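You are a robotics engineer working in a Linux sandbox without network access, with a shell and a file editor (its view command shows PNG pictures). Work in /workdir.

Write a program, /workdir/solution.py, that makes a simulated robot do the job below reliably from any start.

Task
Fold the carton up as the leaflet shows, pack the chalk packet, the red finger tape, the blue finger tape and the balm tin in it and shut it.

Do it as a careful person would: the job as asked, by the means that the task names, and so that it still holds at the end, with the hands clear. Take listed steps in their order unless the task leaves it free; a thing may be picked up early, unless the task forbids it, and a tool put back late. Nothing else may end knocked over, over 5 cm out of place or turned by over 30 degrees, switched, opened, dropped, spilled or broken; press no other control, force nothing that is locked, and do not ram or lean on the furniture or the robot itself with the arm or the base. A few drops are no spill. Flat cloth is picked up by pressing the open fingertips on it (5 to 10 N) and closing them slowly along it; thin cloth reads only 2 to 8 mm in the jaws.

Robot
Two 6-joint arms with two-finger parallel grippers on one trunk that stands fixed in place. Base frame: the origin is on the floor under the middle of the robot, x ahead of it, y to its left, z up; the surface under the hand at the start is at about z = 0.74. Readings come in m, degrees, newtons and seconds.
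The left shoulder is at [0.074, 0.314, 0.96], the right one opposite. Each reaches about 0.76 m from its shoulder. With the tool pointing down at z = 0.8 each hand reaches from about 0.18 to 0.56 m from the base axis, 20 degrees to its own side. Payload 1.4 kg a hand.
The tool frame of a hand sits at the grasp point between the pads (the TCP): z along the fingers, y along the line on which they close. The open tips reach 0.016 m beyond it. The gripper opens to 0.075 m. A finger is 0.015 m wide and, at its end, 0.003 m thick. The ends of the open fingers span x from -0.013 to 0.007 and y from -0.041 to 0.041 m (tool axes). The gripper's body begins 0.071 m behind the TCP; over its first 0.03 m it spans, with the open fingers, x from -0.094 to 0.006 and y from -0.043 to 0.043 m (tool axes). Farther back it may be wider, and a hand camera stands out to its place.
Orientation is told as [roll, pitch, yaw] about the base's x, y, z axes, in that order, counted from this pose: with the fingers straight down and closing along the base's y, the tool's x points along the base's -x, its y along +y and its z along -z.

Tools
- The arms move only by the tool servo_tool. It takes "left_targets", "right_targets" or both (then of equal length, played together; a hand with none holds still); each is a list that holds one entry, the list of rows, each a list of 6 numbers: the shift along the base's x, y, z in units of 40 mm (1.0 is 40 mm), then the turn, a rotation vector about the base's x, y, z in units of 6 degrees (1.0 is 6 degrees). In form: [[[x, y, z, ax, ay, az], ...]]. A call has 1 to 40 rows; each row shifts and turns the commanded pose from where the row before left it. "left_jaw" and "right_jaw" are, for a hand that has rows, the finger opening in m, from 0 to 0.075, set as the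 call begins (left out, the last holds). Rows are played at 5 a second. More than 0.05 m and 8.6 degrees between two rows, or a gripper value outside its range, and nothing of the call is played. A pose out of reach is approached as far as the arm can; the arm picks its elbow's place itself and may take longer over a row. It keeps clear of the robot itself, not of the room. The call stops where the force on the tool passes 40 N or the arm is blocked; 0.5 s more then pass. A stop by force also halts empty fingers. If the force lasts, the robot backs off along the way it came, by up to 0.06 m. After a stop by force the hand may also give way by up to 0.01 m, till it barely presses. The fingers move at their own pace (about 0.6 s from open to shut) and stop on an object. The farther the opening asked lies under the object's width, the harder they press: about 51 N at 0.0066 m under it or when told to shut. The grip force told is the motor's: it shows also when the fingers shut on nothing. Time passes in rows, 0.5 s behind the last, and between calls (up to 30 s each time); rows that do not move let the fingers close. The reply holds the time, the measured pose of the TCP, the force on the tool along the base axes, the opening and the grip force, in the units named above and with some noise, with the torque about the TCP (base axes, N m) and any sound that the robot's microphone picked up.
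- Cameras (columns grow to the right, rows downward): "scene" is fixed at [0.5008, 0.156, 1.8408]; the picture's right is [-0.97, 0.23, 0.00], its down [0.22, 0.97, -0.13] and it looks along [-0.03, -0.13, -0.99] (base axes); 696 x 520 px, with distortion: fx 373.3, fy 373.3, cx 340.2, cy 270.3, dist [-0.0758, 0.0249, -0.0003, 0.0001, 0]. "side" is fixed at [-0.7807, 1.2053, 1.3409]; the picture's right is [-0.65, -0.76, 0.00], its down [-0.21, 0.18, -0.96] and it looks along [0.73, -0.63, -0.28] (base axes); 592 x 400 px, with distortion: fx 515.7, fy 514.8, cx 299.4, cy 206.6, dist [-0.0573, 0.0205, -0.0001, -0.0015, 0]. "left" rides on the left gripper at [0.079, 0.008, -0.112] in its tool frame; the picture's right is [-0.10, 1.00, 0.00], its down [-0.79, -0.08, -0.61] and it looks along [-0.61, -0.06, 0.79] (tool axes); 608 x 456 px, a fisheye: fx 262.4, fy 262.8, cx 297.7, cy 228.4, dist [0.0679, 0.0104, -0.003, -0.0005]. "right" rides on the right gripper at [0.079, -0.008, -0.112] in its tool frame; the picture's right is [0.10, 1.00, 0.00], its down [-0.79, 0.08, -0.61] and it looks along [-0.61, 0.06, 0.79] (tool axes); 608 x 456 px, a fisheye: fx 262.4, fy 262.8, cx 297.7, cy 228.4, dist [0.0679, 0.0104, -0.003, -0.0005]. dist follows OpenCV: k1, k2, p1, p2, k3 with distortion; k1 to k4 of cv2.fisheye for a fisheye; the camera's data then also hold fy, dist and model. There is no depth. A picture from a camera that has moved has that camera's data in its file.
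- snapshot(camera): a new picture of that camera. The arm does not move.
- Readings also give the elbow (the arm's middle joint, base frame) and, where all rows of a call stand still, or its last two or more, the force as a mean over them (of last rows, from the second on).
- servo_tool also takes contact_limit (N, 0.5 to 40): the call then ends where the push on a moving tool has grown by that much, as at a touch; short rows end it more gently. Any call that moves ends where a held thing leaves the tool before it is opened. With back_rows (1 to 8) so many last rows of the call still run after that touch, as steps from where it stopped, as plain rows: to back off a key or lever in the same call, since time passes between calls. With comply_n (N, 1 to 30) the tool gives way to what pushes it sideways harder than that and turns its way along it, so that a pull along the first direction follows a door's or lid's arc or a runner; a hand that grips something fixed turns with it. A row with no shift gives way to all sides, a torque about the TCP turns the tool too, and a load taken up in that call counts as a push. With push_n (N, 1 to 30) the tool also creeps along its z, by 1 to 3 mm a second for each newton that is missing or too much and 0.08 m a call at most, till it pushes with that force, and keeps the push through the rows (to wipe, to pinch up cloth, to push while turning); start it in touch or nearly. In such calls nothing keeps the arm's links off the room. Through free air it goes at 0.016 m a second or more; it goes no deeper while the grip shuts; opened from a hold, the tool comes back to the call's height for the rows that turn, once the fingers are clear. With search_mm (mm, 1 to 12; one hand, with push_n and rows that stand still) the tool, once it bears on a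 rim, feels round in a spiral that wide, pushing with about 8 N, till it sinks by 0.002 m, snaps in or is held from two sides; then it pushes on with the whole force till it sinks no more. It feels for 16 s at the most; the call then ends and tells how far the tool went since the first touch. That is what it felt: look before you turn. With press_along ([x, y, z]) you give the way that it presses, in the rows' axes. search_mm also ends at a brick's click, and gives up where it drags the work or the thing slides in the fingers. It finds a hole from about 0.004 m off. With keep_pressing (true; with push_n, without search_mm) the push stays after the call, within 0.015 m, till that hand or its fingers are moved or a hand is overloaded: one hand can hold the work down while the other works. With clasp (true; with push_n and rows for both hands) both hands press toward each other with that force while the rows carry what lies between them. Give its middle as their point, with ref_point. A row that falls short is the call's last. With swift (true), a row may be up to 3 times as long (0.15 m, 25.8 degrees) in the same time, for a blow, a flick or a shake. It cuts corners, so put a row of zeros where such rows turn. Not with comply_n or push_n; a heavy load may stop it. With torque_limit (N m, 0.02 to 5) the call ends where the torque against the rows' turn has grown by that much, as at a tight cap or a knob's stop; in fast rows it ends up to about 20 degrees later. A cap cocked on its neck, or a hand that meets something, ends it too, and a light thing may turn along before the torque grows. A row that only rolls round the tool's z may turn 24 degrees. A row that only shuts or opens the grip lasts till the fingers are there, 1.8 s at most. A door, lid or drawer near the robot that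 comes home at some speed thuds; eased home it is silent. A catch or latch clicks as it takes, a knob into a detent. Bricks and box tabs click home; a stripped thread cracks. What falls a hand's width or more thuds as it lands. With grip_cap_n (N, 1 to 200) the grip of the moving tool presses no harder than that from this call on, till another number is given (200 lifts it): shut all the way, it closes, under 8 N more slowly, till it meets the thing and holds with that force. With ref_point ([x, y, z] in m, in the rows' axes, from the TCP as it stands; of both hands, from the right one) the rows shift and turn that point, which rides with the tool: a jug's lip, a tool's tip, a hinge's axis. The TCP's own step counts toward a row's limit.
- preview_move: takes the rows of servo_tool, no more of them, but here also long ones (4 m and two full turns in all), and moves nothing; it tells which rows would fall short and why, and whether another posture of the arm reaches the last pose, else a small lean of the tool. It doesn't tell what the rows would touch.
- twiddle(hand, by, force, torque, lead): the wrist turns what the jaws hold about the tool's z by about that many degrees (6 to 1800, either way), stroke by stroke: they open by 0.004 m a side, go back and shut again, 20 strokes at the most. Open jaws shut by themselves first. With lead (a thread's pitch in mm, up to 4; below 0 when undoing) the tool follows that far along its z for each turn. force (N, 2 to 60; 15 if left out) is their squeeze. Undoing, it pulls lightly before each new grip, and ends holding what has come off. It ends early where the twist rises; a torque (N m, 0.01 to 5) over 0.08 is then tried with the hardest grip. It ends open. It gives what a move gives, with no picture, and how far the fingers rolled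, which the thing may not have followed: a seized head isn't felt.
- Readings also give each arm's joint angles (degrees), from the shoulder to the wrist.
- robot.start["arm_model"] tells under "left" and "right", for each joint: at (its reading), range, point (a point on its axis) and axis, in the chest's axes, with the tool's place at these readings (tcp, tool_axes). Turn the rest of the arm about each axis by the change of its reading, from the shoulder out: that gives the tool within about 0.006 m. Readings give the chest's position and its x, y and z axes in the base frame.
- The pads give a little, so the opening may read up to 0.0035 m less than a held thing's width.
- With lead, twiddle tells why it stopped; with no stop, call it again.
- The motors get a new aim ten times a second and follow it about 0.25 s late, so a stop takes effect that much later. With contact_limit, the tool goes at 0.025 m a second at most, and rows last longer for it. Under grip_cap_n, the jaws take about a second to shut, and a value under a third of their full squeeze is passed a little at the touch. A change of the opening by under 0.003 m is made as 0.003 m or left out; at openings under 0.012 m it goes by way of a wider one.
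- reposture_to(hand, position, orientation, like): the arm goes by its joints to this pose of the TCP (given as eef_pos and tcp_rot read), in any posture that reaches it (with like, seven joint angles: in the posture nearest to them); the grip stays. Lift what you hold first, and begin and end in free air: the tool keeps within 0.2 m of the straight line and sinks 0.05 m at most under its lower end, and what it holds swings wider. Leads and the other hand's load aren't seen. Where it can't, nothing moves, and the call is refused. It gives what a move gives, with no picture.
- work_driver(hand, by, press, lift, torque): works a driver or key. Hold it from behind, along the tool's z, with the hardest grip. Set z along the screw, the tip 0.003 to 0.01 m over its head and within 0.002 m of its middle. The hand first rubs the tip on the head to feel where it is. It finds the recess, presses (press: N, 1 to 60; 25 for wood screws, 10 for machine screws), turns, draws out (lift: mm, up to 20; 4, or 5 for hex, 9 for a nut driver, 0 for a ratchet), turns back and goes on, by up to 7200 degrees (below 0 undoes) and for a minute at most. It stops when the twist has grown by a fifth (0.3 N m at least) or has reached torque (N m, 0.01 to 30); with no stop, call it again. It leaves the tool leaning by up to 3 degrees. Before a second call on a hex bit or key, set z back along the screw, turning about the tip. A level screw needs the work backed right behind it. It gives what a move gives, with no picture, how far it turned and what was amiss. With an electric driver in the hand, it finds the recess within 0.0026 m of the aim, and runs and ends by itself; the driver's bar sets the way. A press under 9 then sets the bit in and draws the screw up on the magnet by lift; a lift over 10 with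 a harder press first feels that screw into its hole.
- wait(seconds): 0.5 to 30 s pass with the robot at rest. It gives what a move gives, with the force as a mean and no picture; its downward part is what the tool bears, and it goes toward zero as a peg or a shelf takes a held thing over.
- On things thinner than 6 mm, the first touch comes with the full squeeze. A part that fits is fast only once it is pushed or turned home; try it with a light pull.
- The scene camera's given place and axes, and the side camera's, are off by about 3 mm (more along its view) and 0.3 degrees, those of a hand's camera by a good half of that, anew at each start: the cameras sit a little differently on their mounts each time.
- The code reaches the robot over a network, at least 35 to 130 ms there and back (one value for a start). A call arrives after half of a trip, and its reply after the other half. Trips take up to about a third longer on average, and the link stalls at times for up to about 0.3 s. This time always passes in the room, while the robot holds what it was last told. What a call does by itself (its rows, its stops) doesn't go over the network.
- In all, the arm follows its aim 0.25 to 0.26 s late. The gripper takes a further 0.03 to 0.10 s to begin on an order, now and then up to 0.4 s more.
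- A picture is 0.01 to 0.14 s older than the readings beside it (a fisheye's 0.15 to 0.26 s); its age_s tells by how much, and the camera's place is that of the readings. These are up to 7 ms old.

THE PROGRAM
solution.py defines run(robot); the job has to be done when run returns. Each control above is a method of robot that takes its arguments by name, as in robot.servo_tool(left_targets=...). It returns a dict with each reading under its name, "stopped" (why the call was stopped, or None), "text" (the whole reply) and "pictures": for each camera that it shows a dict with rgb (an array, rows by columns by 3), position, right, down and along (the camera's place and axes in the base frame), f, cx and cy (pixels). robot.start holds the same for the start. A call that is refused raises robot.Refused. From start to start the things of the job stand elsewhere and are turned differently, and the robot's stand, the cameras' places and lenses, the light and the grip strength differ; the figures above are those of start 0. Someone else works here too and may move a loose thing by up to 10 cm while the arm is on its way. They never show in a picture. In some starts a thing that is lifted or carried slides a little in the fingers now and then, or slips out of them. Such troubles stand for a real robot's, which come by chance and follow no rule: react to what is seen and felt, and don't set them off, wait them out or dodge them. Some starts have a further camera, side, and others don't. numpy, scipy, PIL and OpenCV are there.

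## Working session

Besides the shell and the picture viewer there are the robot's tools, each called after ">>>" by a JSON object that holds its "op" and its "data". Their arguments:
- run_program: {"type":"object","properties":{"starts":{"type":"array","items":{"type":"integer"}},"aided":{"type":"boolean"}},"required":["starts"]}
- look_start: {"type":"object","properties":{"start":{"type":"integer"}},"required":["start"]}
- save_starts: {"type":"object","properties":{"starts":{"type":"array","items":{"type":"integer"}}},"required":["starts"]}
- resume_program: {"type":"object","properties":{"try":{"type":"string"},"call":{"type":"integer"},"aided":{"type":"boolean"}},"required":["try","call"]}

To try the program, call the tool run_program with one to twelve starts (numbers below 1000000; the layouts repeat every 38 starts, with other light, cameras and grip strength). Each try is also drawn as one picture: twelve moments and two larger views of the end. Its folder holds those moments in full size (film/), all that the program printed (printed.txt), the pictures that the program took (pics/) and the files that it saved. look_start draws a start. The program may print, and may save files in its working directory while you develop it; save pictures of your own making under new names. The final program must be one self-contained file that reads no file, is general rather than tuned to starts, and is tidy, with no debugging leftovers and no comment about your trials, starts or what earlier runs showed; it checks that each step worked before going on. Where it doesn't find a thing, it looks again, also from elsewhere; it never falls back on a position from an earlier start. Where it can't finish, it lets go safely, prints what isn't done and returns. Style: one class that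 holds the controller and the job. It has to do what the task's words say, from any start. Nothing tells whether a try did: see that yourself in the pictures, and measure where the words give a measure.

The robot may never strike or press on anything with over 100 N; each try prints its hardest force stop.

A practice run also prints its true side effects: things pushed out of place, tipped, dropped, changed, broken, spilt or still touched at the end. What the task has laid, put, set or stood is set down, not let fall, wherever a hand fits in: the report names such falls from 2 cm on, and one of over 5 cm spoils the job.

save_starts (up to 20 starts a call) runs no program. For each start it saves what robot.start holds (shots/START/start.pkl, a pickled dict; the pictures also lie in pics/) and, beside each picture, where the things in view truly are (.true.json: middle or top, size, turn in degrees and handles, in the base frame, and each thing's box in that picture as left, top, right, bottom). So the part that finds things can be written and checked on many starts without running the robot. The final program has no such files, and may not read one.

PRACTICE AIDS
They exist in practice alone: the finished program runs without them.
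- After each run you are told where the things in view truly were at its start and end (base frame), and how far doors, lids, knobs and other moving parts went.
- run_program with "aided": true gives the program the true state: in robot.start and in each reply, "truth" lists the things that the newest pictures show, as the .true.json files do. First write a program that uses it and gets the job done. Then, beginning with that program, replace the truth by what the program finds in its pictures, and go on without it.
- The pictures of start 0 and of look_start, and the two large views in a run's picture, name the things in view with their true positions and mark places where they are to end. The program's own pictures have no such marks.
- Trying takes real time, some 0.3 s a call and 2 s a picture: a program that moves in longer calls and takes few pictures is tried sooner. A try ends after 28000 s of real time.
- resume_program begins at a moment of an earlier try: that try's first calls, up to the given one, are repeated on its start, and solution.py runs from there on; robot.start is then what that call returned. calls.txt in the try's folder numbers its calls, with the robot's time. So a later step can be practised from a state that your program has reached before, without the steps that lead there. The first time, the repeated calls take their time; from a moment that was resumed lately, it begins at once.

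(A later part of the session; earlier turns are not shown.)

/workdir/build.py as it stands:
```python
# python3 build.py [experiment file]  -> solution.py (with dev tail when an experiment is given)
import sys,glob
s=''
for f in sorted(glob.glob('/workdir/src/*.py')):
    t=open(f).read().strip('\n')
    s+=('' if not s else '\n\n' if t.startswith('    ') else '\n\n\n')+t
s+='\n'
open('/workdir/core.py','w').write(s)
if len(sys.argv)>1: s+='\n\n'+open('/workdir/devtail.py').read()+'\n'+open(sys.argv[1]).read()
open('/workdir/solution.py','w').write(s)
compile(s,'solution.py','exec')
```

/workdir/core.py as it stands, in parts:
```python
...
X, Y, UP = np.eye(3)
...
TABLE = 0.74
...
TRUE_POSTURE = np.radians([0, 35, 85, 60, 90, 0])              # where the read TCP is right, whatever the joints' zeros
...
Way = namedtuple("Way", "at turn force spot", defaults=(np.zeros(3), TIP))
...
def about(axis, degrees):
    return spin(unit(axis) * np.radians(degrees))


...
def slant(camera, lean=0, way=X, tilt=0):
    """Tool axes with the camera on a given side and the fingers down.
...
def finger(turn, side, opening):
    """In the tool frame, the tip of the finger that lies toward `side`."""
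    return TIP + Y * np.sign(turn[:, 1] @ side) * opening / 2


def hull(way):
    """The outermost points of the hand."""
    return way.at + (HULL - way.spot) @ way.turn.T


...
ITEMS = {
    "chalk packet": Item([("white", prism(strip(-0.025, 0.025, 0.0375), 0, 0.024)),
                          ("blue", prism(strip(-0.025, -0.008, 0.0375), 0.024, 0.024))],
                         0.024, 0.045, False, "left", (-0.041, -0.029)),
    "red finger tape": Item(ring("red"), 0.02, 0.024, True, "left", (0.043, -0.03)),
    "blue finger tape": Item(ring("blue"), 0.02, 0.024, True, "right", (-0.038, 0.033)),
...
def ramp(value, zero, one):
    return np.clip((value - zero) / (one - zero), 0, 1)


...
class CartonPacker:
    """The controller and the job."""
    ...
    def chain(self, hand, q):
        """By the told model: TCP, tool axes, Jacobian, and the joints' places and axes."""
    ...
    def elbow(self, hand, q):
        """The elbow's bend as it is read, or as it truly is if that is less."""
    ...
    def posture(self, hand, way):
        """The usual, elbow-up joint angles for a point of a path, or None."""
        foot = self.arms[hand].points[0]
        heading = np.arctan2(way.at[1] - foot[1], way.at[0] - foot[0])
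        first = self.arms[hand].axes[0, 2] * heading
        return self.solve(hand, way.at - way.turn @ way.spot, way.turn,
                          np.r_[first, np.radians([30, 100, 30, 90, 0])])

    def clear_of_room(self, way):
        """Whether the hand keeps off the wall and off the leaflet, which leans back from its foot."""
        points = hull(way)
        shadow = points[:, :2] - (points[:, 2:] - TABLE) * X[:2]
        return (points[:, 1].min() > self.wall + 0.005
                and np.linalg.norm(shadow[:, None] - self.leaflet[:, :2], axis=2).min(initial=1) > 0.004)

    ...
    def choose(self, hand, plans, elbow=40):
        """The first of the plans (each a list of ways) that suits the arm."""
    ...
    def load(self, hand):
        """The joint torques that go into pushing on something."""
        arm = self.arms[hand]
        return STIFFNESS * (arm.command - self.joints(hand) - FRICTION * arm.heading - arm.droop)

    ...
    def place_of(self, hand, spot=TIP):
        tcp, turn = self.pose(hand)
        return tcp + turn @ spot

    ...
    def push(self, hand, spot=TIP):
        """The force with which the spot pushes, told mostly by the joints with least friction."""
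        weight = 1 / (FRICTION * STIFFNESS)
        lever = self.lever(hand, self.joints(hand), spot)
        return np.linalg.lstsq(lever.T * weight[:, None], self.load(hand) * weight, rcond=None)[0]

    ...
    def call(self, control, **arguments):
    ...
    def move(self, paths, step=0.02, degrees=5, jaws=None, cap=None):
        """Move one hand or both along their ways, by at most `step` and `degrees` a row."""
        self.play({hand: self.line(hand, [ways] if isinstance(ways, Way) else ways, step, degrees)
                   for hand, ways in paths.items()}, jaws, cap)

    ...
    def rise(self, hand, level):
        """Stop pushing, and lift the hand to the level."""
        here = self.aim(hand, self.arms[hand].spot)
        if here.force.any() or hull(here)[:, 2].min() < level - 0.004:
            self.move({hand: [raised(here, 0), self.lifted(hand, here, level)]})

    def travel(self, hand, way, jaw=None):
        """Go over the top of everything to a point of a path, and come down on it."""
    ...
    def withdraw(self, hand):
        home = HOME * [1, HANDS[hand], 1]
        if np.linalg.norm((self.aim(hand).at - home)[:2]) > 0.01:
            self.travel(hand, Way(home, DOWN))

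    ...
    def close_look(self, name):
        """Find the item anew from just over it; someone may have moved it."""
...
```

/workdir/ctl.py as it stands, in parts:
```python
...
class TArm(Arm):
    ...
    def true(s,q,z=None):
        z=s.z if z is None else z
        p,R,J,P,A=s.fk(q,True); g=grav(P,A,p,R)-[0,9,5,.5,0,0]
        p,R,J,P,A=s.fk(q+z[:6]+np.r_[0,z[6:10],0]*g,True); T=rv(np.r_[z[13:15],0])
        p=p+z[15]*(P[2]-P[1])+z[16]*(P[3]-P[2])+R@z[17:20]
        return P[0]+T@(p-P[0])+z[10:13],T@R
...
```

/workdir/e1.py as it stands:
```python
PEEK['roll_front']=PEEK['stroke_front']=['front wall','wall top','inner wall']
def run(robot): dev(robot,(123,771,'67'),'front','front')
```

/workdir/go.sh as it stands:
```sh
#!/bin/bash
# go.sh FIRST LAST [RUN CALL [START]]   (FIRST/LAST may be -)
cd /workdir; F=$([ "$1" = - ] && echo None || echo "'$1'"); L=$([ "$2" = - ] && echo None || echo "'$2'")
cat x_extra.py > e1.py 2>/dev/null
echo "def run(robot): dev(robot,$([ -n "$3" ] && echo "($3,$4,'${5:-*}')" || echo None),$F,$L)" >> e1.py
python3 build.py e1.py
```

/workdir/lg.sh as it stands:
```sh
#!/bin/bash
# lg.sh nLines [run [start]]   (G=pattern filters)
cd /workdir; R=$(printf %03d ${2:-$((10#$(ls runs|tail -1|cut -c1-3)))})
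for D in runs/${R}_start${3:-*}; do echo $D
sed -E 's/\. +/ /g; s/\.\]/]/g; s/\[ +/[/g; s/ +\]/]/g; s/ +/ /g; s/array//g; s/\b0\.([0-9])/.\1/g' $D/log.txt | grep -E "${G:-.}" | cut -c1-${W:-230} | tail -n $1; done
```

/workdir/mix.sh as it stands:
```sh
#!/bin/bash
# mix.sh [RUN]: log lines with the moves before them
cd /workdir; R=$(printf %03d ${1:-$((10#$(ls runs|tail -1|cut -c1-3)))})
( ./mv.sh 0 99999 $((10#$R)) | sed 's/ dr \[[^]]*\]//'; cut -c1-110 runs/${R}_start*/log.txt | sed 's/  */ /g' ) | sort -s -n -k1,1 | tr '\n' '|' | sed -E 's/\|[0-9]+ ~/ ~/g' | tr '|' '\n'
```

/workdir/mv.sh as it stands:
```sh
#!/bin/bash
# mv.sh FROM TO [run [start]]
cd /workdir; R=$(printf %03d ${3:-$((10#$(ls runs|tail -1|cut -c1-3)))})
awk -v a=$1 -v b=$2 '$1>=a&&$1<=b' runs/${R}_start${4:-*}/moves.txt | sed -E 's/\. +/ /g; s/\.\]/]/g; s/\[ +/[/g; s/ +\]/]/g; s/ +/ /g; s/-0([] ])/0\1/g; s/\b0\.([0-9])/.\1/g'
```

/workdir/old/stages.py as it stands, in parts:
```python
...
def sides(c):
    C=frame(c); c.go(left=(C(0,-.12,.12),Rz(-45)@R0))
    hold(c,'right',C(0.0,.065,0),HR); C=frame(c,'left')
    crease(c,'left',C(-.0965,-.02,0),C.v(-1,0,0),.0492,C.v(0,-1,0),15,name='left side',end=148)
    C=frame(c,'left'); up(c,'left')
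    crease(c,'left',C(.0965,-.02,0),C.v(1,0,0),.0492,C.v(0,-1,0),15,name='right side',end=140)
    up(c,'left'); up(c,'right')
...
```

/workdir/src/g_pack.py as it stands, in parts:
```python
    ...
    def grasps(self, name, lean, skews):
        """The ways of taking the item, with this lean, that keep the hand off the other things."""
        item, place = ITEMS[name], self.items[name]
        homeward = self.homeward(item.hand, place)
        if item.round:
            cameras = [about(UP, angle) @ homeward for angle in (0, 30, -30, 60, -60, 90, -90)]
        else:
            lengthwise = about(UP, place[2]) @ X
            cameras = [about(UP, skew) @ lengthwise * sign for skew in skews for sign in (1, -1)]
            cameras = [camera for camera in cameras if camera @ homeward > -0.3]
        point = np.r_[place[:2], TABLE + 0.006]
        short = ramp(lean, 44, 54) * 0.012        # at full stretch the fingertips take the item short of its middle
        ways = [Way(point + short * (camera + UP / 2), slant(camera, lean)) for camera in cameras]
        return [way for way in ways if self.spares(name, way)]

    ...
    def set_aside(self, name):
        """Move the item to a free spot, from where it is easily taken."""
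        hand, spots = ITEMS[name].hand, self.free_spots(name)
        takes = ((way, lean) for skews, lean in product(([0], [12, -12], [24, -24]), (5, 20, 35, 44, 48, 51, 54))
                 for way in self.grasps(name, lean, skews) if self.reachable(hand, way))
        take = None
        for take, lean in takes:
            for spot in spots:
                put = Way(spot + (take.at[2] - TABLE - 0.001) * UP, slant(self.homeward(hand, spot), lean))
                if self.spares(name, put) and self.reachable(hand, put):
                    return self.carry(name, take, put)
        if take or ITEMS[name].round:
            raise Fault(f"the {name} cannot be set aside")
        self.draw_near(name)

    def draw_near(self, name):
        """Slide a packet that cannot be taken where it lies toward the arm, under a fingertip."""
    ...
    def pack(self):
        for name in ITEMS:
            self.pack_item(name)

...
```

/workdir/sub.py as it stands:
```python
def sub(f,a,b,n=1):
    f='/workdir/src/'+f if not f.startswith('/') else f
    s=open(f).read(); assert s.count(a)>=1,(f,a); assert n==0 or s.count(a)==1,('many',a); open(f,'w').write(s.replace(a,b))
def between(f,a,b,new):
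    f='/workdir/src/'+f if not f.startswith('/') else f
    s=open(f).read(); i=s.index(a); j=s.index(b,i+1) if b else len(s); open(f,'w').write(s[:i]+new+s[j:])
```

```bash
cd /workdir && python3 - <<'E'
from sub import *
between('g_pack.py','    def draw_near','    def pack(self)','''    def draw_near(self, name):
        """Slide a packet that cannot be taken where it lies toward the arm, under the edge of one finger's pad."""
        def plan(lean, side):
            turns = [slant(homeward, lean - 120 * slide, side, 28) for slide in slides]
            return [Way(top - side * 0.015 + homeward * slide, turn, 4 * homeward - 6 * UP, finger(turn, side, 0.045))
                    for slide, turn in zip(slides, turns)]

        item, place, slides = ITEMS[name], self.items[name], (0, 0.1)
        homeward = self.homeward(item.hand, place)
        top = np.r_[place[:2], TABLE + item.height] + homeward * 0.008
        start, end = self.choose(item.hand, (plan(lean, sign * np.cross(UP, homeward))
                                             for lean in (24, 36, 45, 52, 56) for sign in (1, -1)), elbow=28)
        self.travel(item.hand, Way(start.at + 0.005 * UP, start.turn, spot=start.spot), 0.045)
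        self.move({item.hand: start._replace(force=-6 * UP)})
        self.move({item.hand: [start, end, end._replace(force=-6 * UP)]}, step=0.006)
        self.rise(item.hand, TABLE + 0.06)
        self.items[name] = place + np.r_[homeward[:2] * 0.08, 0]

''')
E
./go.sh chal chal 99 1515 57
```

```text
(no output)
```

>>> {"op": "resume_program", "data": {"try": "runs/099_start57", "call": 1515, "aided": true}}

```text
start 57: the program ran to its end; ended at 1774 s after 131 calls; force stops 1, the hardest at 40 N; side effects: none; picture: runs/131_start57/film.png
truly, at the start (base frame, m): carton middle [0.522, 0.134, 0.741], turned 148.0 degrees; chalk packet middle [0.736, 0.405, 0.752], turned -78.0 degrees; carton inside top [0.521, 0.133, 0.743], turned 148.0 degrees; finger tape middle [0.445, 0.372, 0.75], turned -85.0 degrees; finger tape middle [0.502, -0.229, 0.75], turned -83.0 degrees; balm tin middle [0.742, -0.264, 0.75], turned 109.0 degrees; carton right lid wing middle [0.316, 0.016, 0.741], turned to 0.0 degrees (shut 90.0, open 0.0); carton right side middle [0.42, 0.199, 0.741], turned to 0.0 degrees (shut 90.0, open 0.0); carton right back ear middle [0.363, 0.109, 0.741], turned to 0.0 degrees (shut 90.0, open 0.0); carton lid flap middle [0.36, -0.123, 0.741], turned to 0.0 degrees (shut 90.0, open 0.0); carton lid middle [0.411, -0.041, 0.741], turned to -0.0 degrees (shut 90.0, open 0.0); carton right front ear middle [0.477, 0.29, 0.741], turned to -0.0 degrees (shut 90.0, open 0.0); carton back wall middle [0.465, 0.044, 0.741], turned to -0.0 degrees (shut 90.0, open 0.0); carton front wall middle [0.579, 0.224, 0.741], turned to -0.0 degrees (shut 90.0, open 0.0); carton left lid wing middle [0.504, -0.103, 0.741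], turned to 0.0 degrees (shut 90.0, open 0.0); carton wall top middle [0.594, 0.248, 0.741], turned to -0.0 degrees (shut 90.0, open 0.0)
truly, at the end (base frame, m): carton middle [0.411, 0.053, 0.741], turned -178.0 degrees; chalk packet middle [0.736, 0.405, 0.752], turned -78.0 degrees; carton inside top [0.411, 0.051, 0.743], turned -178.0 degrees; finger tape middle [0.444, 0.416, 0.75], turned -79.0 degrees; finger tape middle [0.506, -0.351, 0.75], turned -99.0 degrees; balm tin middle [0.742, -0.264, 0.75], turned 109.0 degrees; wrist wrap pack middle [0.82, 0.4, 0.79], turned -90.0 degrees; carton lid flap middle [0.421, -0.198, 0.874], turned to 53.0 degrees (shut 90.0, open 0.0); wrist wrap pack middle [0.82, 0.505, 0.79], turned -88.0 degrees; carton right lid wing middle [0.326, -0.129, 0.829], turned to 89.5 degrees (shut 90.0, open 0.0); wrist wrap pack middle [0.905, 0.4, 0.79], turned -89.0 degrees; carton lid middle [0.418, -0.133, 0.812], turned to -1.4 degrees (shut 90.0, open 0.0); wrist wrap pack middle [0.82, 0.61, 0.79], turned -93.0 degrees; wrist wrap pack middle [0.905, 0.505, 0.79], turned -87.0 degrees; carton left front ear middle [0.476, 0.134, 0.766], turned to 89.6 degrees (shut 90.0, open 0.0); carton left lid wing middle [0.509, -0.122, 0.829], turned to 94.3 degrees (shut 90.0, open 0.0)
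truly, parts that move: carton right lid wing turns from 90 (shut) to 0 (open) degrees: 0 at the start, 0 to 172 on the way, 89.5 at the end; carton right side turns from 90 (shut) to 0 (open) degrees: 0 at the start, 0 to 158.6 on the way, 90.1 at the end; carton right back ear turns from 90 (shut) to 0 (open) degrees: 0 at the start, -71.6 to 171 on the way, 92.6 at the end; carton lid flap turns from 90 (shut) to 0 (open) degrees: 0 at the start, 0 to 110.3 on the way, 53 at the end; carton lid turns from 90 (shut) to 0 (open) degrees: -0 at the start, -4.5 to 8.7 on the way, -1.4 at the end; carton right front ear turns from 90 (shut) to 0 (open) degrees: -0 at the start, -71.6 to 166.1 on the way, 89.6 at the end; carton back wall turns from 90 (shut) to 0 (open) degrees: -0 at the start, -0.5 to 89.7 on the way, 34.9 at the end; carton front wall turns from 90 (shut) to 0 (open) degrees: -0 at the start, -0.1 to 90.8 on the way, 89.4 at the end
Trying again: the work is too far for the left hand
Trying again: the work is too far for the left hand
Trying again: the work is too far for the left hand
Trying again: the work is too far for the left hand
Trying again: the work is too far for the left hand
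Trying again: the work is too far for the left hand
Trying again: the work is too far for the left hand
Trying again: the work is too far for the left hand
```

```bash
cd /workdir && ./mix.sh | cut -c1-130 | head -40
```

```text
1515 #### pack_item chalk packet t=1616 real=0
1517 r [73 301 195] err [-1.2 .5 1.3] F [0 0 0] w 74.5 g .0
1519 r [137 390 182] err [1.1 2.5 1.5] F [0 -1 -1] w 74.5 g .1
1521 r [139 393 141] err [-.5 .2 .9] F [0 0 -1] w 74.5 g .1
1524 l [-1 -12 89] err [0 3.8 -2.1] F [0 -1 -1] w .0 g 45.6
1526 l [-21 -12 120] err [.4 1.9 .3] F [0 -1 -2] w 74.5 g .0
1528 le [0.412 0.056] 182.2 q=0.75 e=[-0.1 -2. 0.2] lfe=84/90
1528 item chal 0.00 None 
1531 l [-257 -334 95] err [-1.9 1.7 5.1] F [1 0 -2] w 74.5 g .1
1533 item chal 0.88 [ 0.736 0.413 282. ] e=[-1. 3.] z=0.752 tilt=0
1533 > set_aside chalk packet
1533 > draw_near chalk packet
1533 !! FAULT OutOfReach('the work is too far for the left hand') [('act', 1767), ('f', 1958), ('set_aside', 1
1535 l [-257 -334 122] err [-2.2 2.2 -7.8] F [-2 -1 2] w 74.5 g .0
1537 l [113 -291 141] err [-1.4 2.2 .8] F [0 0 0] w 74.5 g .0
1540 l [-18 -11 121] err [-2.1 1.1 .8] F [0 0 0] w 74.5 g .0
1542 le [0.411 0.054] 182.2 q=0.76 e=[-1.4 -3.6 0.2] lfe=84/90
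1542 item chal 0.00 None 
1545 l [-259 -338 94] err [.1 1.6 4] F [1 0 -1] w 74.5 g .0
1547 item chal 0.89 [ 0.737 0.413 282. ] e=[-0. 3.] z=0.752 tilt=0
1547 > set_aside chalk packet
1547 > draw_near chalk packet
1547 !! FAULT OutOfReach('the work is too far for the left hand') [('act', 1767), ('f', 1958), ('set_aside', 1
1549 l [-258 -338 123] err [-1.4 1.8 -6.9] F [-1 0 2] w 74.5 g .1
1551 l [109 -292 140] err [.3 1.6 .1] F [0 0 0] w 74.5 g .1
1554 l [-20 -11 120] err [.1 .9 0] F [0 0 0] w 74.5 g .1
1556 le [0.411 0.054] 182.1 q=0.77 e=[-0.9 -3.9 0.1] lfe=84/90
1556 item chal 0.00 None 
1559 l [-256 -336 93] err [-3 -.3 2.7] F [1 0 -1] w 74.5 g .1
1561 item chal 0.88 [ 0.735 0.412 280. ] e=[-2. 2.] z=0.752 tilt=0
1561 > set_aside chalk packet
1561 > draw_near chalk packet
1561 !! FAULT OutOfReach('the work is too far for the left hand') [('act', 1767), ('f', 1958), ('set_aside', 1
1563 l [-261 -338 124] err [1.1 1.5 -5.7] F [-1 0 1] w 74.5 g .1
1565 l [110 -294 140] err [.9 3.9 .5] F [0 -1 0] w 74.5 g .1
1568 l [-18 -12 120] err [-1.6 2.2 .4] F [0 0 0] w 74.5 g .0
1570 le [0.411 0.054] 182.1 q=0.72 e=[-1.1 -3.4 0.1] wt=95/89 lfe=84/90
1570 item chal 0.00 None 
1573 l [-258 -337 93] err [.1 1.9 3.1] F [1 0 -1] w 74.5 g .1
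1575 item chal 0.89 [ 0.737 0.413 282. ] e=[-0. 3.] z=0.752 tilt=0
```

```bash
cd /workdir && cat > dn.py <<'E'
from core import *
import pickle,glob
c=CartonPacker.__new__(CartonPacker); c.__dict__.update(pickle.load(open(glob.glob('runs/099_start57/st_1515*')[0],'rb')))
for h,A in c.arms.items():
    if not hasattr(A,'bias'): A.bias=c.chain(h,TRUE_POSTURE)[2][:3]; A.error[10:13]+=A.bias@A.error[:6]
place=np.array([.737,.413,282]); hw=c.homeward('left',place)
print(np.degrees(c.arms['left'].limits).round().tolist(),c.foot,c.leaflet[:,1].max())
for tilt,op in (28,.045),(15,.06),(10,.075):
  for lean in 36,45,52,58:
    o=[]
    for sg in 1,-1:
        side=sg*np.cross(UP,hw); t=slant(hw,lean,side,tilt); w=Way(np.r_[place[:2],TABLE+.024]+hw*.012-side*.015,t,4*hw-6*UP,finger(t,side,op))
        q=c.posture('left',w); o.append(None if q is None else (np.degrees(q).round().tolist(),round(np.degrees(c.elbow('left',q))),c.clear_of_room(w),round((hull(w)[:,2].min()-TABLE)*1e3)))
    print(tilt,lean,o)
E
python3 dn.py
```

```text
[[-148.0, 173.0], [-88.0, 118.0], [2.0, 175.0], [-88.0, 88.0], [2.0, 178.0], [-118.0, 118.0]] 0.7550000000000006 0.32500000000000107
28 36 [None, None]
28 45 [None, None]
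28 52 [([-20.0, 87.0, 25.0, 20.0, 54.0, -15.0], 13, np.True_, 6), None]
28 58 [([-21.0, 79.0, 45.0, 1.0, 53.0, -14.0], 37, np.True_, -7), ([4.0, 80.0, 41.0, 4.0, 129.0, 2.0], 35, np.True_, -7)]
15 36 [None, None]
15 45 [([-17.0, 88.0, 17.0, 32.0, 70.0, -13.0], 13, np.True_, 11), None]
15 52 [([-18.0, 74.0, 48.0, 6.0, 69.0, -12.0], 42, np.True_, 13), ([1.0, 75.0, 46.0, 8.0, 113.0, 0.0], 40, np.True_, 13)]
15 58 [([-18.0, 71.0, 59.0, -8.0, 68.0, -12.0], 55, np.True_, 2), ([1.0, 72.0, 58.0, -7.0, 114.0, -0.0], 54, np.True_, 2)]
10 36 [None, None]
10 45 [([-17.0, 81.0, 29.0, 25.0, 75.0, -12.0], 13, np.True_, 14), ([-0.0, 83.0, 24.0, 28.0, 107.0, 0.0], 13, np.True_, 14)]
10 52 [([-17.0, 72.0, 52.0, 4.0, 75.0, -12.0], 46, np.True_, 16), ([0.0, 73.0, 50.0, 5.0, 108.0, -0.0], 45, np.True_, 16)]
10 58 [([-17.0, 69.0, 62.0, -10.0, 74.0, -11.0], 58, np.True_, 5), ([0.0, 70.0, 61.0, -9.0, 109.0, -1.0], 57, np.True_, 5)]
```

```bash
cd /workdir && python3 - <<'E'
from sub import *
sub('g_pack.py','''            turns = [slant(homeward, lean - 120 * slide, side, 28) for slide in slides]
            return [Way(top - side * 0.015 + homeward * slide, turn, 4 * homeward - 6 * UP, finger(turn, side, 0.045))
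''','''            turns = [slant(homeward, lean - 120 * slide, side, 15) for slide in slides]
            return [Way(top + homeward * slide, turn, 4 * homeward - 6 * UP, finger(turn, side, 0.06))
''')
sub('g_pack.py','for lean in (24, 36, 45, 52, 56) for sign','for lean in (24, 36, 45, 51, 55) for sign')
sub('g_pack.py','spot=start.spot), 0.045)','spot=start.spot), 0.06)')
E
./go.sh chal chal 99 1515 57
```

```text
(no output)
```

>>> {"op": "resume_program", "data": {"try": "runs/099_start57", "call": 1515, "aided": true}}

```text
start 57: the program ran to its end; ended at 1872 s after 243 calls; force stops 0; side effects: none; picture: runs/132_start57/film.png
truly, at the start (base frame, m): carton middle [0.522, 0.134, 0.741], turned 148.0 degrees; chalk packet middle [0.736, 0.405, 0.752], turned -78.0 degrees; carton inside top [0.521, 0.133, 0.743], turned 148.0 degrees; finger tape middle [0.445, 0.372, 0.75], turned -85.0 degrees; finger tape middle [0.502, -0.229, 0.75], turned -83.0 degrees; balm tin middle [0.742, -0.264, 0.75], turned 109.0 degrees; carton right lid wing middle [0.316, 0.016, 0.741], turned to 0.0 degrees (shut 90.0, open 0.0); carton right side middle [0.42, 0.199, 0.741], turned to 0.0 degrees (shut 90.0, open 0.0); carton right back ear middle [0.363, 0.109, 0.741], turned to 0.0 degrees (shut 90.0, open 0.0); carton lid flap middle [0.36, -0.123, 0.741], turned to 0.0 degrees (shut 90.0, open 0.0); carton lid middle [0.411, -0.041, 0.741], turned to -0.0 degrees (shut 90.0, open 0.0); carton right front ear middle [0.477, 0.29, 0.741], turned to -0.0 degrees (shut 90.0, open 0.0); carton back wall middle [0.465, 0.044, 0.741], turned to -0.0 degrees (shut 90.0, open 0.0); carton front wall middle [0.579, 0.224, 0.741], turned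 to -0.0 degrees (shut 90.0, open 0.0); carton left lid wing middle [0.504, -0.103, 0.741], turned to 0.0 degrees (shut 90.0, open 0.0); carton wall top middle [0.594, 0.248, 0.741], turned to -0.0 degrees (shut 90.0, open 0.0)
truly, at the end (base frame, m): carton middle [0.411, 0.053, 0.741], turned -178.0 degrees; chalk packet middle [0.74, 0.405, 0.752], turned -77.0 degrees; carton inside top [0.411, 0.051, 0.743], turned -178.0 degrees; finger tape middle [0.444, 0.416, 0.75], turned -79.0 degrees; finger tape middle [0.506, -0.351, 0.75], turned -99.0 degrees; balm tin middle [0.742, -0.264, 0.75], turned 109.0 degrees; wrist wrap pack middle [0.82, 0.4, 0.79], turned -90.0 degrees; carton lid flap middle [0.421, -0.198, 0.874], turned to 53.0 degrees (shut 90.0, open 0.0); wrist wrap pack middle [0.82, 0.505, 0.79], turned -88.0 degrees; carton right lid wing middle [0.326, -0.129, 0.829], turned to 89.5 degrees (shut 90.0, open 0.0); wrist wrap pack middle [0.905, 0.4, 0.79], turned -89.0 degrees; carton lid middle [0.418, -0.133, 0.812], turned to -1.4 degrees (shut 90.0, open 0.0); wrist wrap pack middle [0.82, 0.61, 0.79], turned -93.0 degrees; wrist wrap pack middle [0.905, 0.505, 0.79], turned -87.0 degrees; carton left lid wing middle [0.509, -0.122, 0.829], turned to 94.3 degrees (shut 90.0, open 0.0); wrist wrap pack middle [0.905, 0.61, 0.79], turned -92.0 degrees
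truly, parts that move: carton right lid wing turns from 90 (shut) to 0 (open) degrees: 0 at the start, 0 to 89.5 on the way, 89.5 at the end; carton right side turns from 90 (shut) to 0 (open) degrees: 0 at the start, 0 to 90.1 on the way, 90.1 at the end; carton right back ear turns from 90 (shut) to 0 (open) degrees: 0 at the start, 0 to 92.6 on the way, 92.6 at the end; carton lid flap turns from 90 (shut) to 0 (open) degrees: 0 at the start, 0 to 53 on the way, 53 at the end; carton lid turns from 90 (shut) to 0 (open) degrees: -0 at the start, -1.4 to -0 on the way, -1.4 at the end; carton right front ear turns from 90 (shut) to 0 (open) degrees: -0 at the start, -0 to 89.6 on the way, 89.6 at the end; carton back wall turns from 90 (shut) to 0 (open) degrees: -0 at the start, -0 to 34.9 on the way, 34.9 at the end; carton front wall turns from 90 (shut) to 0 (open) degrees: -0 at the start, -0 to 89.4 on the way, 89.4 at the end
```

```bash
cd /workdir && ./mix.sh | cut -c1-130 | sed -n '10,52p'
```

```text
1533 item chal 0.89 [ 0.737 0.413 282. ] e=[-0. 3.] z=0.752 tilt=0
1533 > set_aside chalk packet
1533 > draw_near chalk packet
1536 l [-331 -347 67] err [.5 3 5.6] F [-1 0 0] w 59.5 g .0
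1538 l [-326 -345 29] err [-4.8 1 -.5] F [1 0 -1] w 59.5 g .0
1540 l [-333 -347 33] err [2.2 3.1 9] F [0 0 -8] w 59.8 g .0
1542 l [-232 -333 18] err [.6 2.4 -6.3] F [-3 0 -2] w 59.5 g .0
1544 l [-227 -337 65] err [-4.5 6 -9.8] F [0 -1 1] w 59.5 g .0
1547 l [-228 -338 83] err [-3 6.6 -8.8] F [-1 -1 1] w 59.5 g .1
1549 l [-21 -10 123] err [1.1 .1 3.2] F [0 0 -1] w 74.5 g .0
1551 le [0.412 0.054] 182.1 q=0.77 e=[-0.6 -3.7 0.1]
1551 item chal 0.00 None 
1554 l [-216 -331 93] err [-3 -.5 3.4] F [1 0 -1] w 74.5 g .0
1556 item chal 0.88 [ 0.736 0.413 282. ] e=[-1. 3.] z=0.752 tilt=0
1559 l [-258 -338 95] err [-.4 2.2 4.8] F [2 0 -2] w 74.5 g .2
1561 item chal 0.88 [ 0.735 0.413 282. ] e=[-2. 3.] z=0.752 tilt=0
1561 > set_aside chalk packet
1561 > draw_near chalk packet
1564 l [-330 -349 68] err [1.5 3.8 6.3] F [0 0 0] w 59.5 g .1
1566 l [-324 -345 29] err [-4.7 -.1 -.4] F [0 0 -1] w 59.5 g .0
1568 l [-334 -348 34] err [5.1 2.6 10] F [1 0 -8] w 59.8 g .1
1570 l [-231 -334 18] err [1.5 1.3 -6.3] F [-3 0 -1] w 59.5 g .0
1572 l [-227 -337 62] err [-3.1 4.7 -11.9] F [-1 0 2] w 59.5 g .1
1575 l [-228 -338 82] err [-1.7 5.3 -9.9] F [-1 -1 2] w 59.5 g .0
1577 l [-18 -12 121] err [-2.2 1.8 1.5] F [0 0 0] w 74.5 g .2
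1579 le [0.411 0.054] 182.1 q=0.71 e=[-1.1 -3.6 0.1]
1579 item chal 0.00 None 
1582 l [-215 -332 89] err [-2.8 .9 -1.2] F [-1 0 1] w 74.5 g .1
1584 item chal 0.89 [ 0.734 0.413 282. ] e=[-3. 3.] z=0.752 tilt=0
1587 l [-254 -338 93] err [-2.5 2.2 2.8] F [1 0 -1] w 74.5 g .0
1589 item chal 0.88 [ 0.734 0.413 282. ] e=[-3. 3.] z=0.752 tilt=0
1589 > set_aside chalk packet
1589 > draw_near chalk packet
1592 l [-328 -346 65] err [.2 .6 3.5] F [-1 0 1] w 59.5 g .0
1594 l [-329 -346 35] err [.9 1.2 5.7] F [0 0 -1] w 59.5 g .1
1596 l [-332 -346 33] err [3.9 1.2 9.5] F [0 0 -7] w 59.8 g .3
1598 l [-233 -333 18] err [3.6 1 -6.1] F [-3 0 -1] w 59.5 g .0
1600 l [-229 -335 64] err [.2 3.1 -10] F [-1 0 3] w 59.5 g .0
1603 l [-228 -335 82] err [-1.3 2.8 -10] F [-1 0 3] w 59.5 g .0
1605 l [-18 -12 118] err [-2.1 1.4 -1.6] F [0 0 0] w 74.5 g .0
1607 le [0.411 0.054] 182.1 q=0.70 e=[-1.5 -3.6 0.1] wt=95/89
1607 item chal 0.00 None 
1610 l [-219 -331 92] err [1.2 .5 2.1] F [1 0 -1] w 74.5 g .0
```

```bash
cd /workdir && python3 - <<'E'
import json,glob
for n in 19,0,5:
    f=(glob.glob(f'shots/{n}/pics/*scene*.true.json')+glob.glob(f'shots/{n}/*scene*.true.json'))[0]
    T=json.load(open(f)); T=T if isinstance(T,list) else T.get('things',T)
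    for t in T:
        if 'chalk' in t['name']: print({k:v for k,v in t.items() if k!='box'})
E
cat > x_extra.py <<'E'
def pk(c,tag,spot):
    h='left'; c.call('snapshot',camera='left'); t=[t for t in c.truth if 'chalk' in t['name']]
    c.log('   =',tag,[(x['centre'],x['yaw'],x['tilt']) for x in t],'tip',(c.place_of(h,spot)*1e3).round(),'F',c.push(h,spot).round(),c.now['left_wrist_force'])
def _x(c):
    h='left'; name='chalk packet'; c.withdraw('right'); c.close_look(name); place=c.items[name]; hw=c.homeward(h,place); side=np.cross(UP,hw)
    top=np.r_[place[:2],TABLE+.024]+hw*.004
    def way(s,f):
        t=slant(hw,51-120*s,side,15); return Way(top+hw*s,t,f,finger(t,side,.06))
    w=way(0,0*UP); c.travel(h,w._replace(at=w.at+.008*UP),.06); pk(c,'over',w.spot)
    c.move({h:way(0,-10*UP)}); pk(c,'pressed',w.spot)
    c.move({h:way(0,-10*UP+10*hw)}); pk(c,'pull',w.spot)
    for s in .01,.02,.04: c.move({h:way(s,-10*UP+10*hw)},step=.004); pk(c,f'{s}',w.spot)
    c.rise(h,TABLE+.07)
_f=_flat; _flat=lambda c:_f(c)+[('x',lambda:_x(c))]
E
./go.sh x x 99 1515 57
```

```text
{'name': 'chalk packet', 'centre': [0.736, 0.405, 0.752], 'size': [0.075, 0.05, 0.024], 'yaw': -78.0, 'tilt': 0, 'foot_top_z': [0.74, 0.764]}
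{'name': 'chalk packet', 'centre': [0.545, 0.517, 0.752], 'size': [0.075, 0.05, 0.024], 'yaw': -51.0, 'tilt': 0, 'foot_top_z': [0.74, 0.764]}
{'name': 'chalk packet', 'centre': [0.544, 0.345, 0.752], 'size': [0.075, 0.05, 0.024], 'yaw': 175.0, 'tilt': 0, 'foot_top_z': [0.74, 0.764]}
```

>>> {"op": "resume_program", "data": {"try": "runs/099_start57", "call": 1515, "aided": true}}

```text
start 57: the program ran to its end; ended at 1646 s after 35 calls; force stops 0; side effects: none; picture: runs/133_start57/film.png
truly, at the start (base frame, m): carton middle [0.522, 0.134, 0.741], turned 148.0 degrees; chalk packet middle [0.736, 0.405, 0.752], turned -78.0 degrees; carton inside top [0.521, 0.133, 0.743], turned 148.0 degrees; finger tape middle [0.445, 0.372, 0.75], turned -85.0 degrees; finger tape middle [0.502, -0.229, 0.75], turned -83.0 degrees; balm tin middle [0.742, -0.264, 0.75], turned 109.0 degrees; carton right lid wing middle [0.316, 0.016, 0.741], turned to 0.0 degrees (shut 90.0, open 0.0); carton right side middle [0.42, 0.199, 0.741], turned to 0.0 degrees (shut 90.0, open 0.0); carton right back ear middle [0.363, 0.109, 0.741], turned to 0.0 degrees (shut 90.0, open 0.0); carton lid flap middle [0.36, -0.123, 0.741], turned to 0.0 degrees (shut 90.0, open 0.0); carton lid middle [0.411, -0.041, 0.741], turned to -0.0 degrees (shut 90.0, open 0.0); carton right front ear middle [0.477, 0.29, 0.741], turned to -0.0 degrees (shut 90.0, open 0.0); carton back wall middle [0.465, 0.044, 0.741], turned to -0.0 degrees (shut 90.0, open 0.0); carton front wall middle [0.579, 0.224, 0.741], turned to -0.0 degrees (shut 90.0, open 0.0); carton left lid wing middle [0.504, -0.103, 0.741], turned to 0.0 degrees (shut 90.0, open 0.0); carton wall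 top middle [0.594, 0.248, 0.741], turned to -0.0 degrees (shut 90.0, open 0.0)
truly, at the end (base frame, m): carton middle [0.411, 0.053, 0.741], turned -178.0 degrees; chalk packet middle [0.72, 0.406, 0.765], turned -75.0 degrees; carton inside top [0.411, 0.051, 0.743], turned -178.0 degrees; finger tape middle [0.444, 0.416, 0.75], turned -79.0 degrees; finger tape middle [0.506, -0.351, 0.75], turned -99.0 degrees; balm tin middle [0.742, -0.264, 0.75], turned 109.0 degrees; wrist wrap pack middle [0.82, 0.4, 0.79], turned -90.0 degrees; wrist wrap pack middle [0.82, 0.505, 0.79], turned -88.0 degrees; carton lid flap middle [0.421, -0.198, 0.874], turned to 53.0 degrees (shut 90.0, open 0.0); carton right lid wing middle [0.326, -0.129, 0.829], turned to 89.5 degrees (shut 90.0, open 0.0); wrist wrap pack middle [0.905, 0.4, 0.79], turned -89.0 degrees; wrist wrap pack middle [0.82, 0.61, 0.79], turned -93.0 degrees; carton lid middle [0.418, -0.133, 0.812], turned to -1.4 degrees (shut 90.0, open 0.0); wrist wrap pack middle [0.905, 0.505, 0.79], turned -87.0 degrees; wrist wrap pack middle [0.905, 0.61, 0.79], turned -92.0 degrees; carton left lid wing middle [0.509, -0.122, 0.829], turned to 94.3 degrees (shut 90.0, open 0.0)
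truly, parts that move: carton right lid wing turns from 90 (shut) to 0 (open) degrees: 0 at the start, 0 to 89.5 on the way, 89.5 at the end; carton right side turns from 90 (shut) to 0 (open) degrees: 0 at the start, 0 to 90.1 on the way, 90.1 at the end; carton right back ear turns from 90 (shut) to 0 (open) degrees: 0 at the start, 0 to 92.6 on the way, 92.6 at the end; carton lid flap turns from 90 (shut) to 0 (open) degrees: 0 at the start, 0 to 53 on the way, 53 at the end; carton lid turns from 90 (shut) to 0 (open) degrees: -0 at the start, -1.4 to -0 on the way, -1.4 at the end; carton right front ear turns from 90 (shut) to 0 (open) degrees: -0 at the start, -0 to 89.6 on the way, 89.6 at the end; carton back wall turns from 90 (shut) to 0 (open) degrees: -0 at the start, -0 to 34.9 on the way, 34.9 at the end; carton front wall turns from 90 (shut) to 0 (open) degrees: -0 at the start, -0 to 89.4 on the way, 89.4 at the end
```

```bash
cd /workdir && G=' = |EXC|STOP' ./lg.sh 12; python3 - <<'E'
import glob,cv2,numpy as np
d=sorted(glob.glob('/workdir/runs/1*'))[-1]; fs=sorted(glob.glob(d+'/p*le.png'))[-6:]
im=[cv2.imread(f)[60:330,130:480] for f in fs]; cv2.imwrite('/workdir/m1.png',np.vstack([np.hstack(im[:3]),np.hstack(im[3:])]))
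E
```

```text
runs/133_start57
1533 = over [([.736, .405, .752], -78.0, 0)] tip [733 413 778] F [1 -0 -1] [-.3, -.6, 1.1]
1536 = pressed [([.736, .405, .752], -78.0, 0)] tip [738 416 776] F [1 -0 -13] [-.6, .2, 11.1]
1539 = pull [([.734, .405, .755], -78.0, 9)] tip [725 397 778] F [-3 -1 -18] [-.2, .2, 18.8]
1542 = .01 [([.72, .406, .765], -75.0, 90)] tip [715 394 786] F [-1 -1 -19] [8.7, 3.3, -1.2]
1545 = .02 [([.72, .406, .765], -75.0, 90)] tip [702 391 786] F [-1 -1 -19] [7.0, 1.8, -1.3]
1548 = .04 [([.72, .406, .765], -75.0, 90)] tip [677 386 789] F [-1 -1 -18] [7.2, 2.1, -1.6]
1549 EXC [('dev', 1973), ('<lambda>', 1991), ('_x', 1990), ('rise', 1015), ('move', 656), ('play', 1938), ('play', 682), ('send', 704)] Fault('a move would fall short')
```

View /workdir/m1.png

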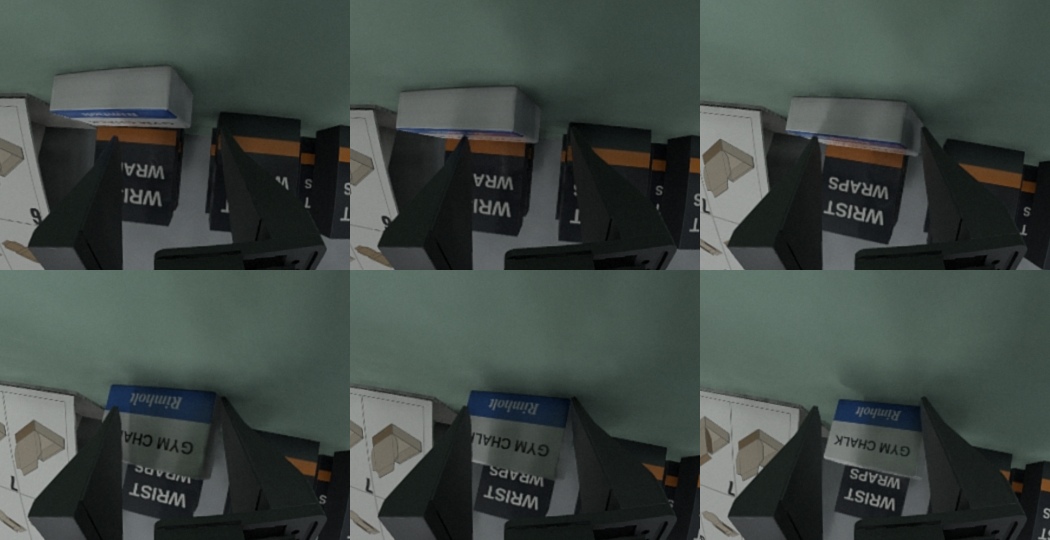

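```bash
cd /workdir && python3 - <<'E'
from sub import *
between('g_pack.py','    def draw_near','    def pack(self)','''    def turn_packet(self, name):
        """Swing a far packet that lies crosswise round, by a push on its nearer end, till the jaws get at its sides."""
        hand, place = ITEMS[name].hand, self.items[name]
        homeward = self.homeward(hand, place)
        end, side = (axis if axis @ homeward > 0 else -axis for axis in about(UP, place[2]).T[:2])
        pivot = np.r_[place[:2], TABLE + 0.012] - 0.003 * end - 0.024 * side
        angles = np.linspace(0, max(10, np.degrees(np.arccos(end @ homeward)) - 12), 6)
        points = [pivot + about(np.cross(end, side), angle) @ (reach * end + 0.038 * side)
                  for angle, reach in zip([0, *angles, angles[-1]], [0.062] + [0.045] * 6 + [0.056])]
        ways = self.choose(hand, ([Way(point, slant(homeward, lean)) for point in points] for lean in (24, 36, 45, 51)), elbow=28)
        self.travel(hand, ways[0], 0)
        self.move({hand: ways[1:]}, step=0.005)
        self.rise(hand, TABLE + 0.05)

''')
sub('g_pack.py','self.draw_near(name)','self.turn_packet(name)')
sub('g_pack.py','''        short = ramp(lean, 44, 54) * 0.012        # at full stretch the fingertips take the item short of its middle
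        ways = [Way(point + short * (camera + UP / 2), slant(camera, lean)) for camera in cameras]''','''        stretch = ramp(lean, 44, 54)       # at full stretch the fingertips take the item short of its middle
        ways = [Way(point + stretch * (camera * item.radius * 0.48 + UP * 0.006), slant(camera, lean)) for camera in cameras]''')
sub('/workdir/devtail.py','draw_near','turn_packet')
E
: > x_extra.py; ./go.sh chal shut 99 1515 57
```

```text
(no output)
```

>>> {"op": "resume_program", "data": {"try": "runs/099_start57", "call": 1515, "aided": true}}

```text
start 57: the program ran to its end; ended at 1809 s after 169 calls; force stops 0; side effects: none; picture: runs/134_start57/film.png
truly, at the start (base frame, m): carton middle [0.522, 0.134, 0.741], turned 148.0 degrees; chalk packet middle [0.736, 0.405, 0.752], turned -78.0 degrees; carton inside top [0.521, 0.133, 0.743], turned 148.0 degrees; finger tape middle [0.445, 0.372, 0.75], turned -85.0 degrees; finger tape middle [0.502, -0.229, 0.75], turned -83.0 degrees; balm tin middle [0.742, -0.264, 0.75], turned 109.0 degrees; carton right lid wing middle [0.316, 0.016, 0.741], turned to 0.0 degrees (shut 90.0, open 0.0); carton right side middle [0.42, 0.199, 0.741], turned to 0.0 degrees (shut 90.0, open 0.0); carton right back ear middle [0.363, 0.109, 0.741], turned to 0.0 degrees (shut 90.0, open 0.0); carton lid flap middle [0.36, -0.123, 0.741], turned to 0.0 degrees (shut 90.0, open 0.0); carton lid middle [0.411, -0.041, 0.741], turned to -0.0 degrees (shut 90.0, open 0.0); carton right front ear middle [0.477, 0.29, 0.741], turned to -0.0 degrees (shut 90.0, open 0.0); carton back wall middle [0.465, 0.044, 0.741], turned to -0.0 degrees (shut 90.0, open 0.0); carton front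 wall middle [0.579, 0.224, 0.741], turned to -0.0 degrees (shut 90.0, open 0.0); carton left lid wing middle [0.504, -0.103, 0.741], turned to 0.0 degrees (shut 90.0, open 0.0); carton wall top middle [0.594, 0.248, 0.741], turned to -0.0 degrees (shut 90.0, open 0.0)
truly, at the end (base frame, m): carton middle [0.411, 0.053, 0.741], turned -178.0 degrees; chalk packet middle [0.807, 0.342, 0.752], turned -25.0 degrees; carton inside top [0.411, 0.051, 0.743], turned -178.0 degrees; finger tape middle [0.444, 0.416, 0.75], turned -79.0 degrees; finger tape middle [0.506, -0.351, 0.75], turned -99.0 degrees; balm tin middle [0.742, -0.264, 0.75], turned 109.0 degrees; carton lid flap middle [0.421, -0.198, 0.874], turned to 53.0 degrees (shut 90.0, open 0.0); wrist wrap pack middle [0.829, 0.405, 0.79], turned -79.0 degrees; carton right lid wing middle [0.326, -0.129, 0.829], turned to 89.5 degrees (shut 90.0, open 0.0); wrist wrap pack middle [0.82, 0.505, 0.79], turned -88.0 degrees; carton lid middle [0.418, -0.133, 0.812], turned to -1.4 degrees (shut 90.0, open 0.0); wrist wrap pack middle [0.905, 0.4, 0.79], turned -89.0 degrees; carton wall top middle [0.408, 0.131, 0.791], turned to 89.4 degrees (shut 90.0, open 0.0); leaflet middle [0.849, 0.092, 0.873], turned -93.0 degrees; carton front wall middle [0.408, 0.135, 0.766], turned to 89.4 degrees (shut 90.0, open 0.0); carton left side middle [0.508, 0.056, 0.766], turned to 89.6 degrees (shut 90.0, open 0.0)
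truly, parts that move: carton right lid wing turns from 90 (shut) to 0 (open) degrees: 0 at the start, 0 to 89.5 on the way, 89.5 at the end; carton right side turns from 90 (shut) to 0 (open) degrees: 0 at the start, 0 to 90.1 on the way, 90.1 at the end; carton right back ear turns from 90 (shut) to 0 (open) degrees: 0 at the start, 0 to 92.6 on the way, 92.6 at the end; carton lid flap turns from 90 (shut) to 0 (open) degrees: 0 at the start, 0 to 53 on the way, 53 at the end; carton lid turns from 90 (shut) to 0 (open) degrees: -0 at the start, -1.4 to -0 on the way, -1.4 at the end; carton right front ear turns from 90 (shut) to 0 (open) degrees: -0 at the start, -0 to 89.6 on the way, 89.6 at the end; carton back wall turns from 90 (shut) to 0 (open) degrees: -0 at the start, -0 to 34.9 on the way, 34.9 at the end; carton front wall turns from 90 (shut) to 0 (open) degrees: -0 at the start, -0 to 89.4 on the way, 89.4 at the end
Trying again: the work is too far for the left hand
Trying again: the work is too far for the left hand
Trying again: the work is too far for the left hand
Trying again: the work is too far for the left hand
```

```bash
cd /workdir && ./mix.sh | cut -c1-120 | sed -n '10,42p'; G='item|>|FAULT|EXC|STOP|truth' W=130 ./lg.sh 40 | tail -n +6
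```

```text
1533 item chal 0.88 [ 0.736 0.413 282. ] e=[-1. 3.] z=0.752 tilt=0
1533 > set_aside chalk packet
1533 > turn_packet chalk packet
1536 l [-315 -403 56] err [.6 2.4 5.8] F [1 0 -1] w .0 g 45.9
1538 l [-313 -403 17] err [-.8 2.3 4.7] F [0 0 -1] w .0 g 45.9
1540 l [-303 -314 6] err [-.1 1.5 -5.6] F [-1 0 2] w .0 g 45.9
1542 l [-301 -314 43] err [-1.8 1.5 -6.9] F [-1 0 1] w .0 g 45.4
1545 l [-302 -314 70] err [-1.3 1.2 -6.8] F [-1 0 1] w .0 g 45.7
1547 l [-22 -13 118] err [1.9 3.5 -2.3] F [0 -1 -1] w 74.5 g .0
1549 le [0.412 0.054] 182.2 q=0.69 e=[-0. -3.8 0.2] wt=95/89
1549 item chal 0.00 None 
1552 l [-258 -336 95] err [.6 0 5.1] F [1 0 -1] w 74.5 g .1
1554 item chal 0.89 [ 0.742 0.401 290. ] e=[-0. 3.] z=0.752 tilt=0
1554 > set_aside chalk packet
1554 > turn_packet chalk packet
1557 l [-310 -386 56] err [-1 -.5 6] F [0 0 -1] w .0 g 46.2
1559 l [-314 -386 20] err [2.4 -.1 8.3] F [1 0 -2] w .0 g 45.9
1561 l [-306 -310 7] err [-.8 3.2 -5.5] F [-2 -1 2] w .0 g 45.6
1563 l [-304 -310 41] err [-3.5 3.5 -8.7] F [-2 -1 2] w .0 g 46.1
1566 l [-305 -310 69] err [-2 3.7 -8.2] F [-2 -1 2] w .0 g 46.1
1568 l [-19 -11 119] err [-.8 .6 -1.2] F [0 0 1] w 74.9 g .1
1570 le [0.411 0.054] 182.1 q=0.76 e=[-0.6 -4.1 0.1]
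1570 item chal 0.00 None 
1573 l [-262 -328 93] err [-1.7 1.3 3.4] F [1 0 -1] w 74.9 g .1
1575 item chal 0.83 [ 0.767 0.369 316. ] e=[-1. 3.] z=0.752 tilt=0
1578 l [-287 -301 93] err [-.3 3.4 3] F [-1 0 0] w 74.9 g .1
1580 item chal 0.83 [ 0.764 0.365 316. ] e=[-4. -1.] z=0.752 tilt=0
1580 > set_aside chalk packet
1582 > carry chalk packet
1584 l [-344 -307 56] err [.7 .9 5.2] F [-1 0 1] w 74.9 g .1
1586 l [-348 -307 28] err [4.5 .9 15.7] F [0 0 -1] w 74.9 g .1
1588 l [-346 -311 17] err [2.5 4.9 4.9] F [0 0 -4] w 74.9 g .1
1589 l [-342 -311 8] err [-2 4.4 -4.3] F [1 0 -4] w 1.0 g .7
1554 item chal .89 [.742 .401 290] e=[-0 3] z=.752 tilt=0
1554 > set_aside chalk packet
1554 > turn_packet chalk packet
1570 item chal .00 None 
1575 item chal .83 [.767 .369 316] e=[-1 3] z=.752 tilt=0
1580 item chal .83 [.764 .365 316] e=[-4 -1] z=.752 tilt=0
1580 > set_aside chalk packet
1582 > carry chalk packet
1601 item chal .00 None 
1606 item chal .82 [.788 .362 306] e=[1 4] z=.752 tilt=0
1606 > set_aside chalk packet
1606 > turn_packet chalk packet
1622 item chal .00 None 
1627 item chal .77 [.805 .35 336] e=[-3 3] z=.752 tilt=0
1627 > set_aside chalk packet
1627 > turn_packet chalk packet
1627 !! FAULT OutOfReach('the work is too far for the left hand') [('act', 1763), ('f', 1954), ('set_aside', 1702), ('f', 1954), (
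1636 item chal .00 None 
1641 item chal .77 [.805 .349 336] e=[-3 2] z=.752 tilt=0
1641 > set_aside chalk packet
1641 > turn_packet chalk packet
1641 !! FAULT OutOfReach('the work is too far for the left hand') [('act', 1763), ('f', 1954), ('set_aside', 1702), ('f', 1954), (
1650 item chal .00 None 
1655 item chal .77 [.807 .349 336] e=[-1 2] z=.752 tilt=0
1655 > set_aside chalk packet
1655 > turn_packet chalk packet
1655 !! FAULT OutOfReach('the work is too far for the left hand') [('act', 1763), ('f', 1954), ('set_aside', 1702), ('f', 1954), (
1664 item chal .00 None 
1669 item chal .77 [.808 .349 336] e=[-0 2] z=.752 tilt=0
1669 > set_aside chalk packet
1669 > turn_packet chalk packet
1669 !! FAULT OutOfReach('the work is too far for the left hand') [('act', 1763), ('f', 1954), ('set_aside', 1702), ('f', 1954), (
1678 item chal .00 None 
1683 item chal .77 [.807 .35 336] e=[-1 3] z=.752 tilt=0
1683 EXC [('dev', 1969), ('<lambda>', 1962), ('f', 1954), ('pack_item', 1765), ('persist', 469)] Fault('the chalk packet does not 
1684 truth {'f': 53, 'rbe': 93, 'rw': 90, 'rs': 90, 'l': -1, 'bw': 35, 'lw': 94, 'rfe': 90, 'lbe': 88, 'fw': 89, 'wt': 89, 'iw': 9
```

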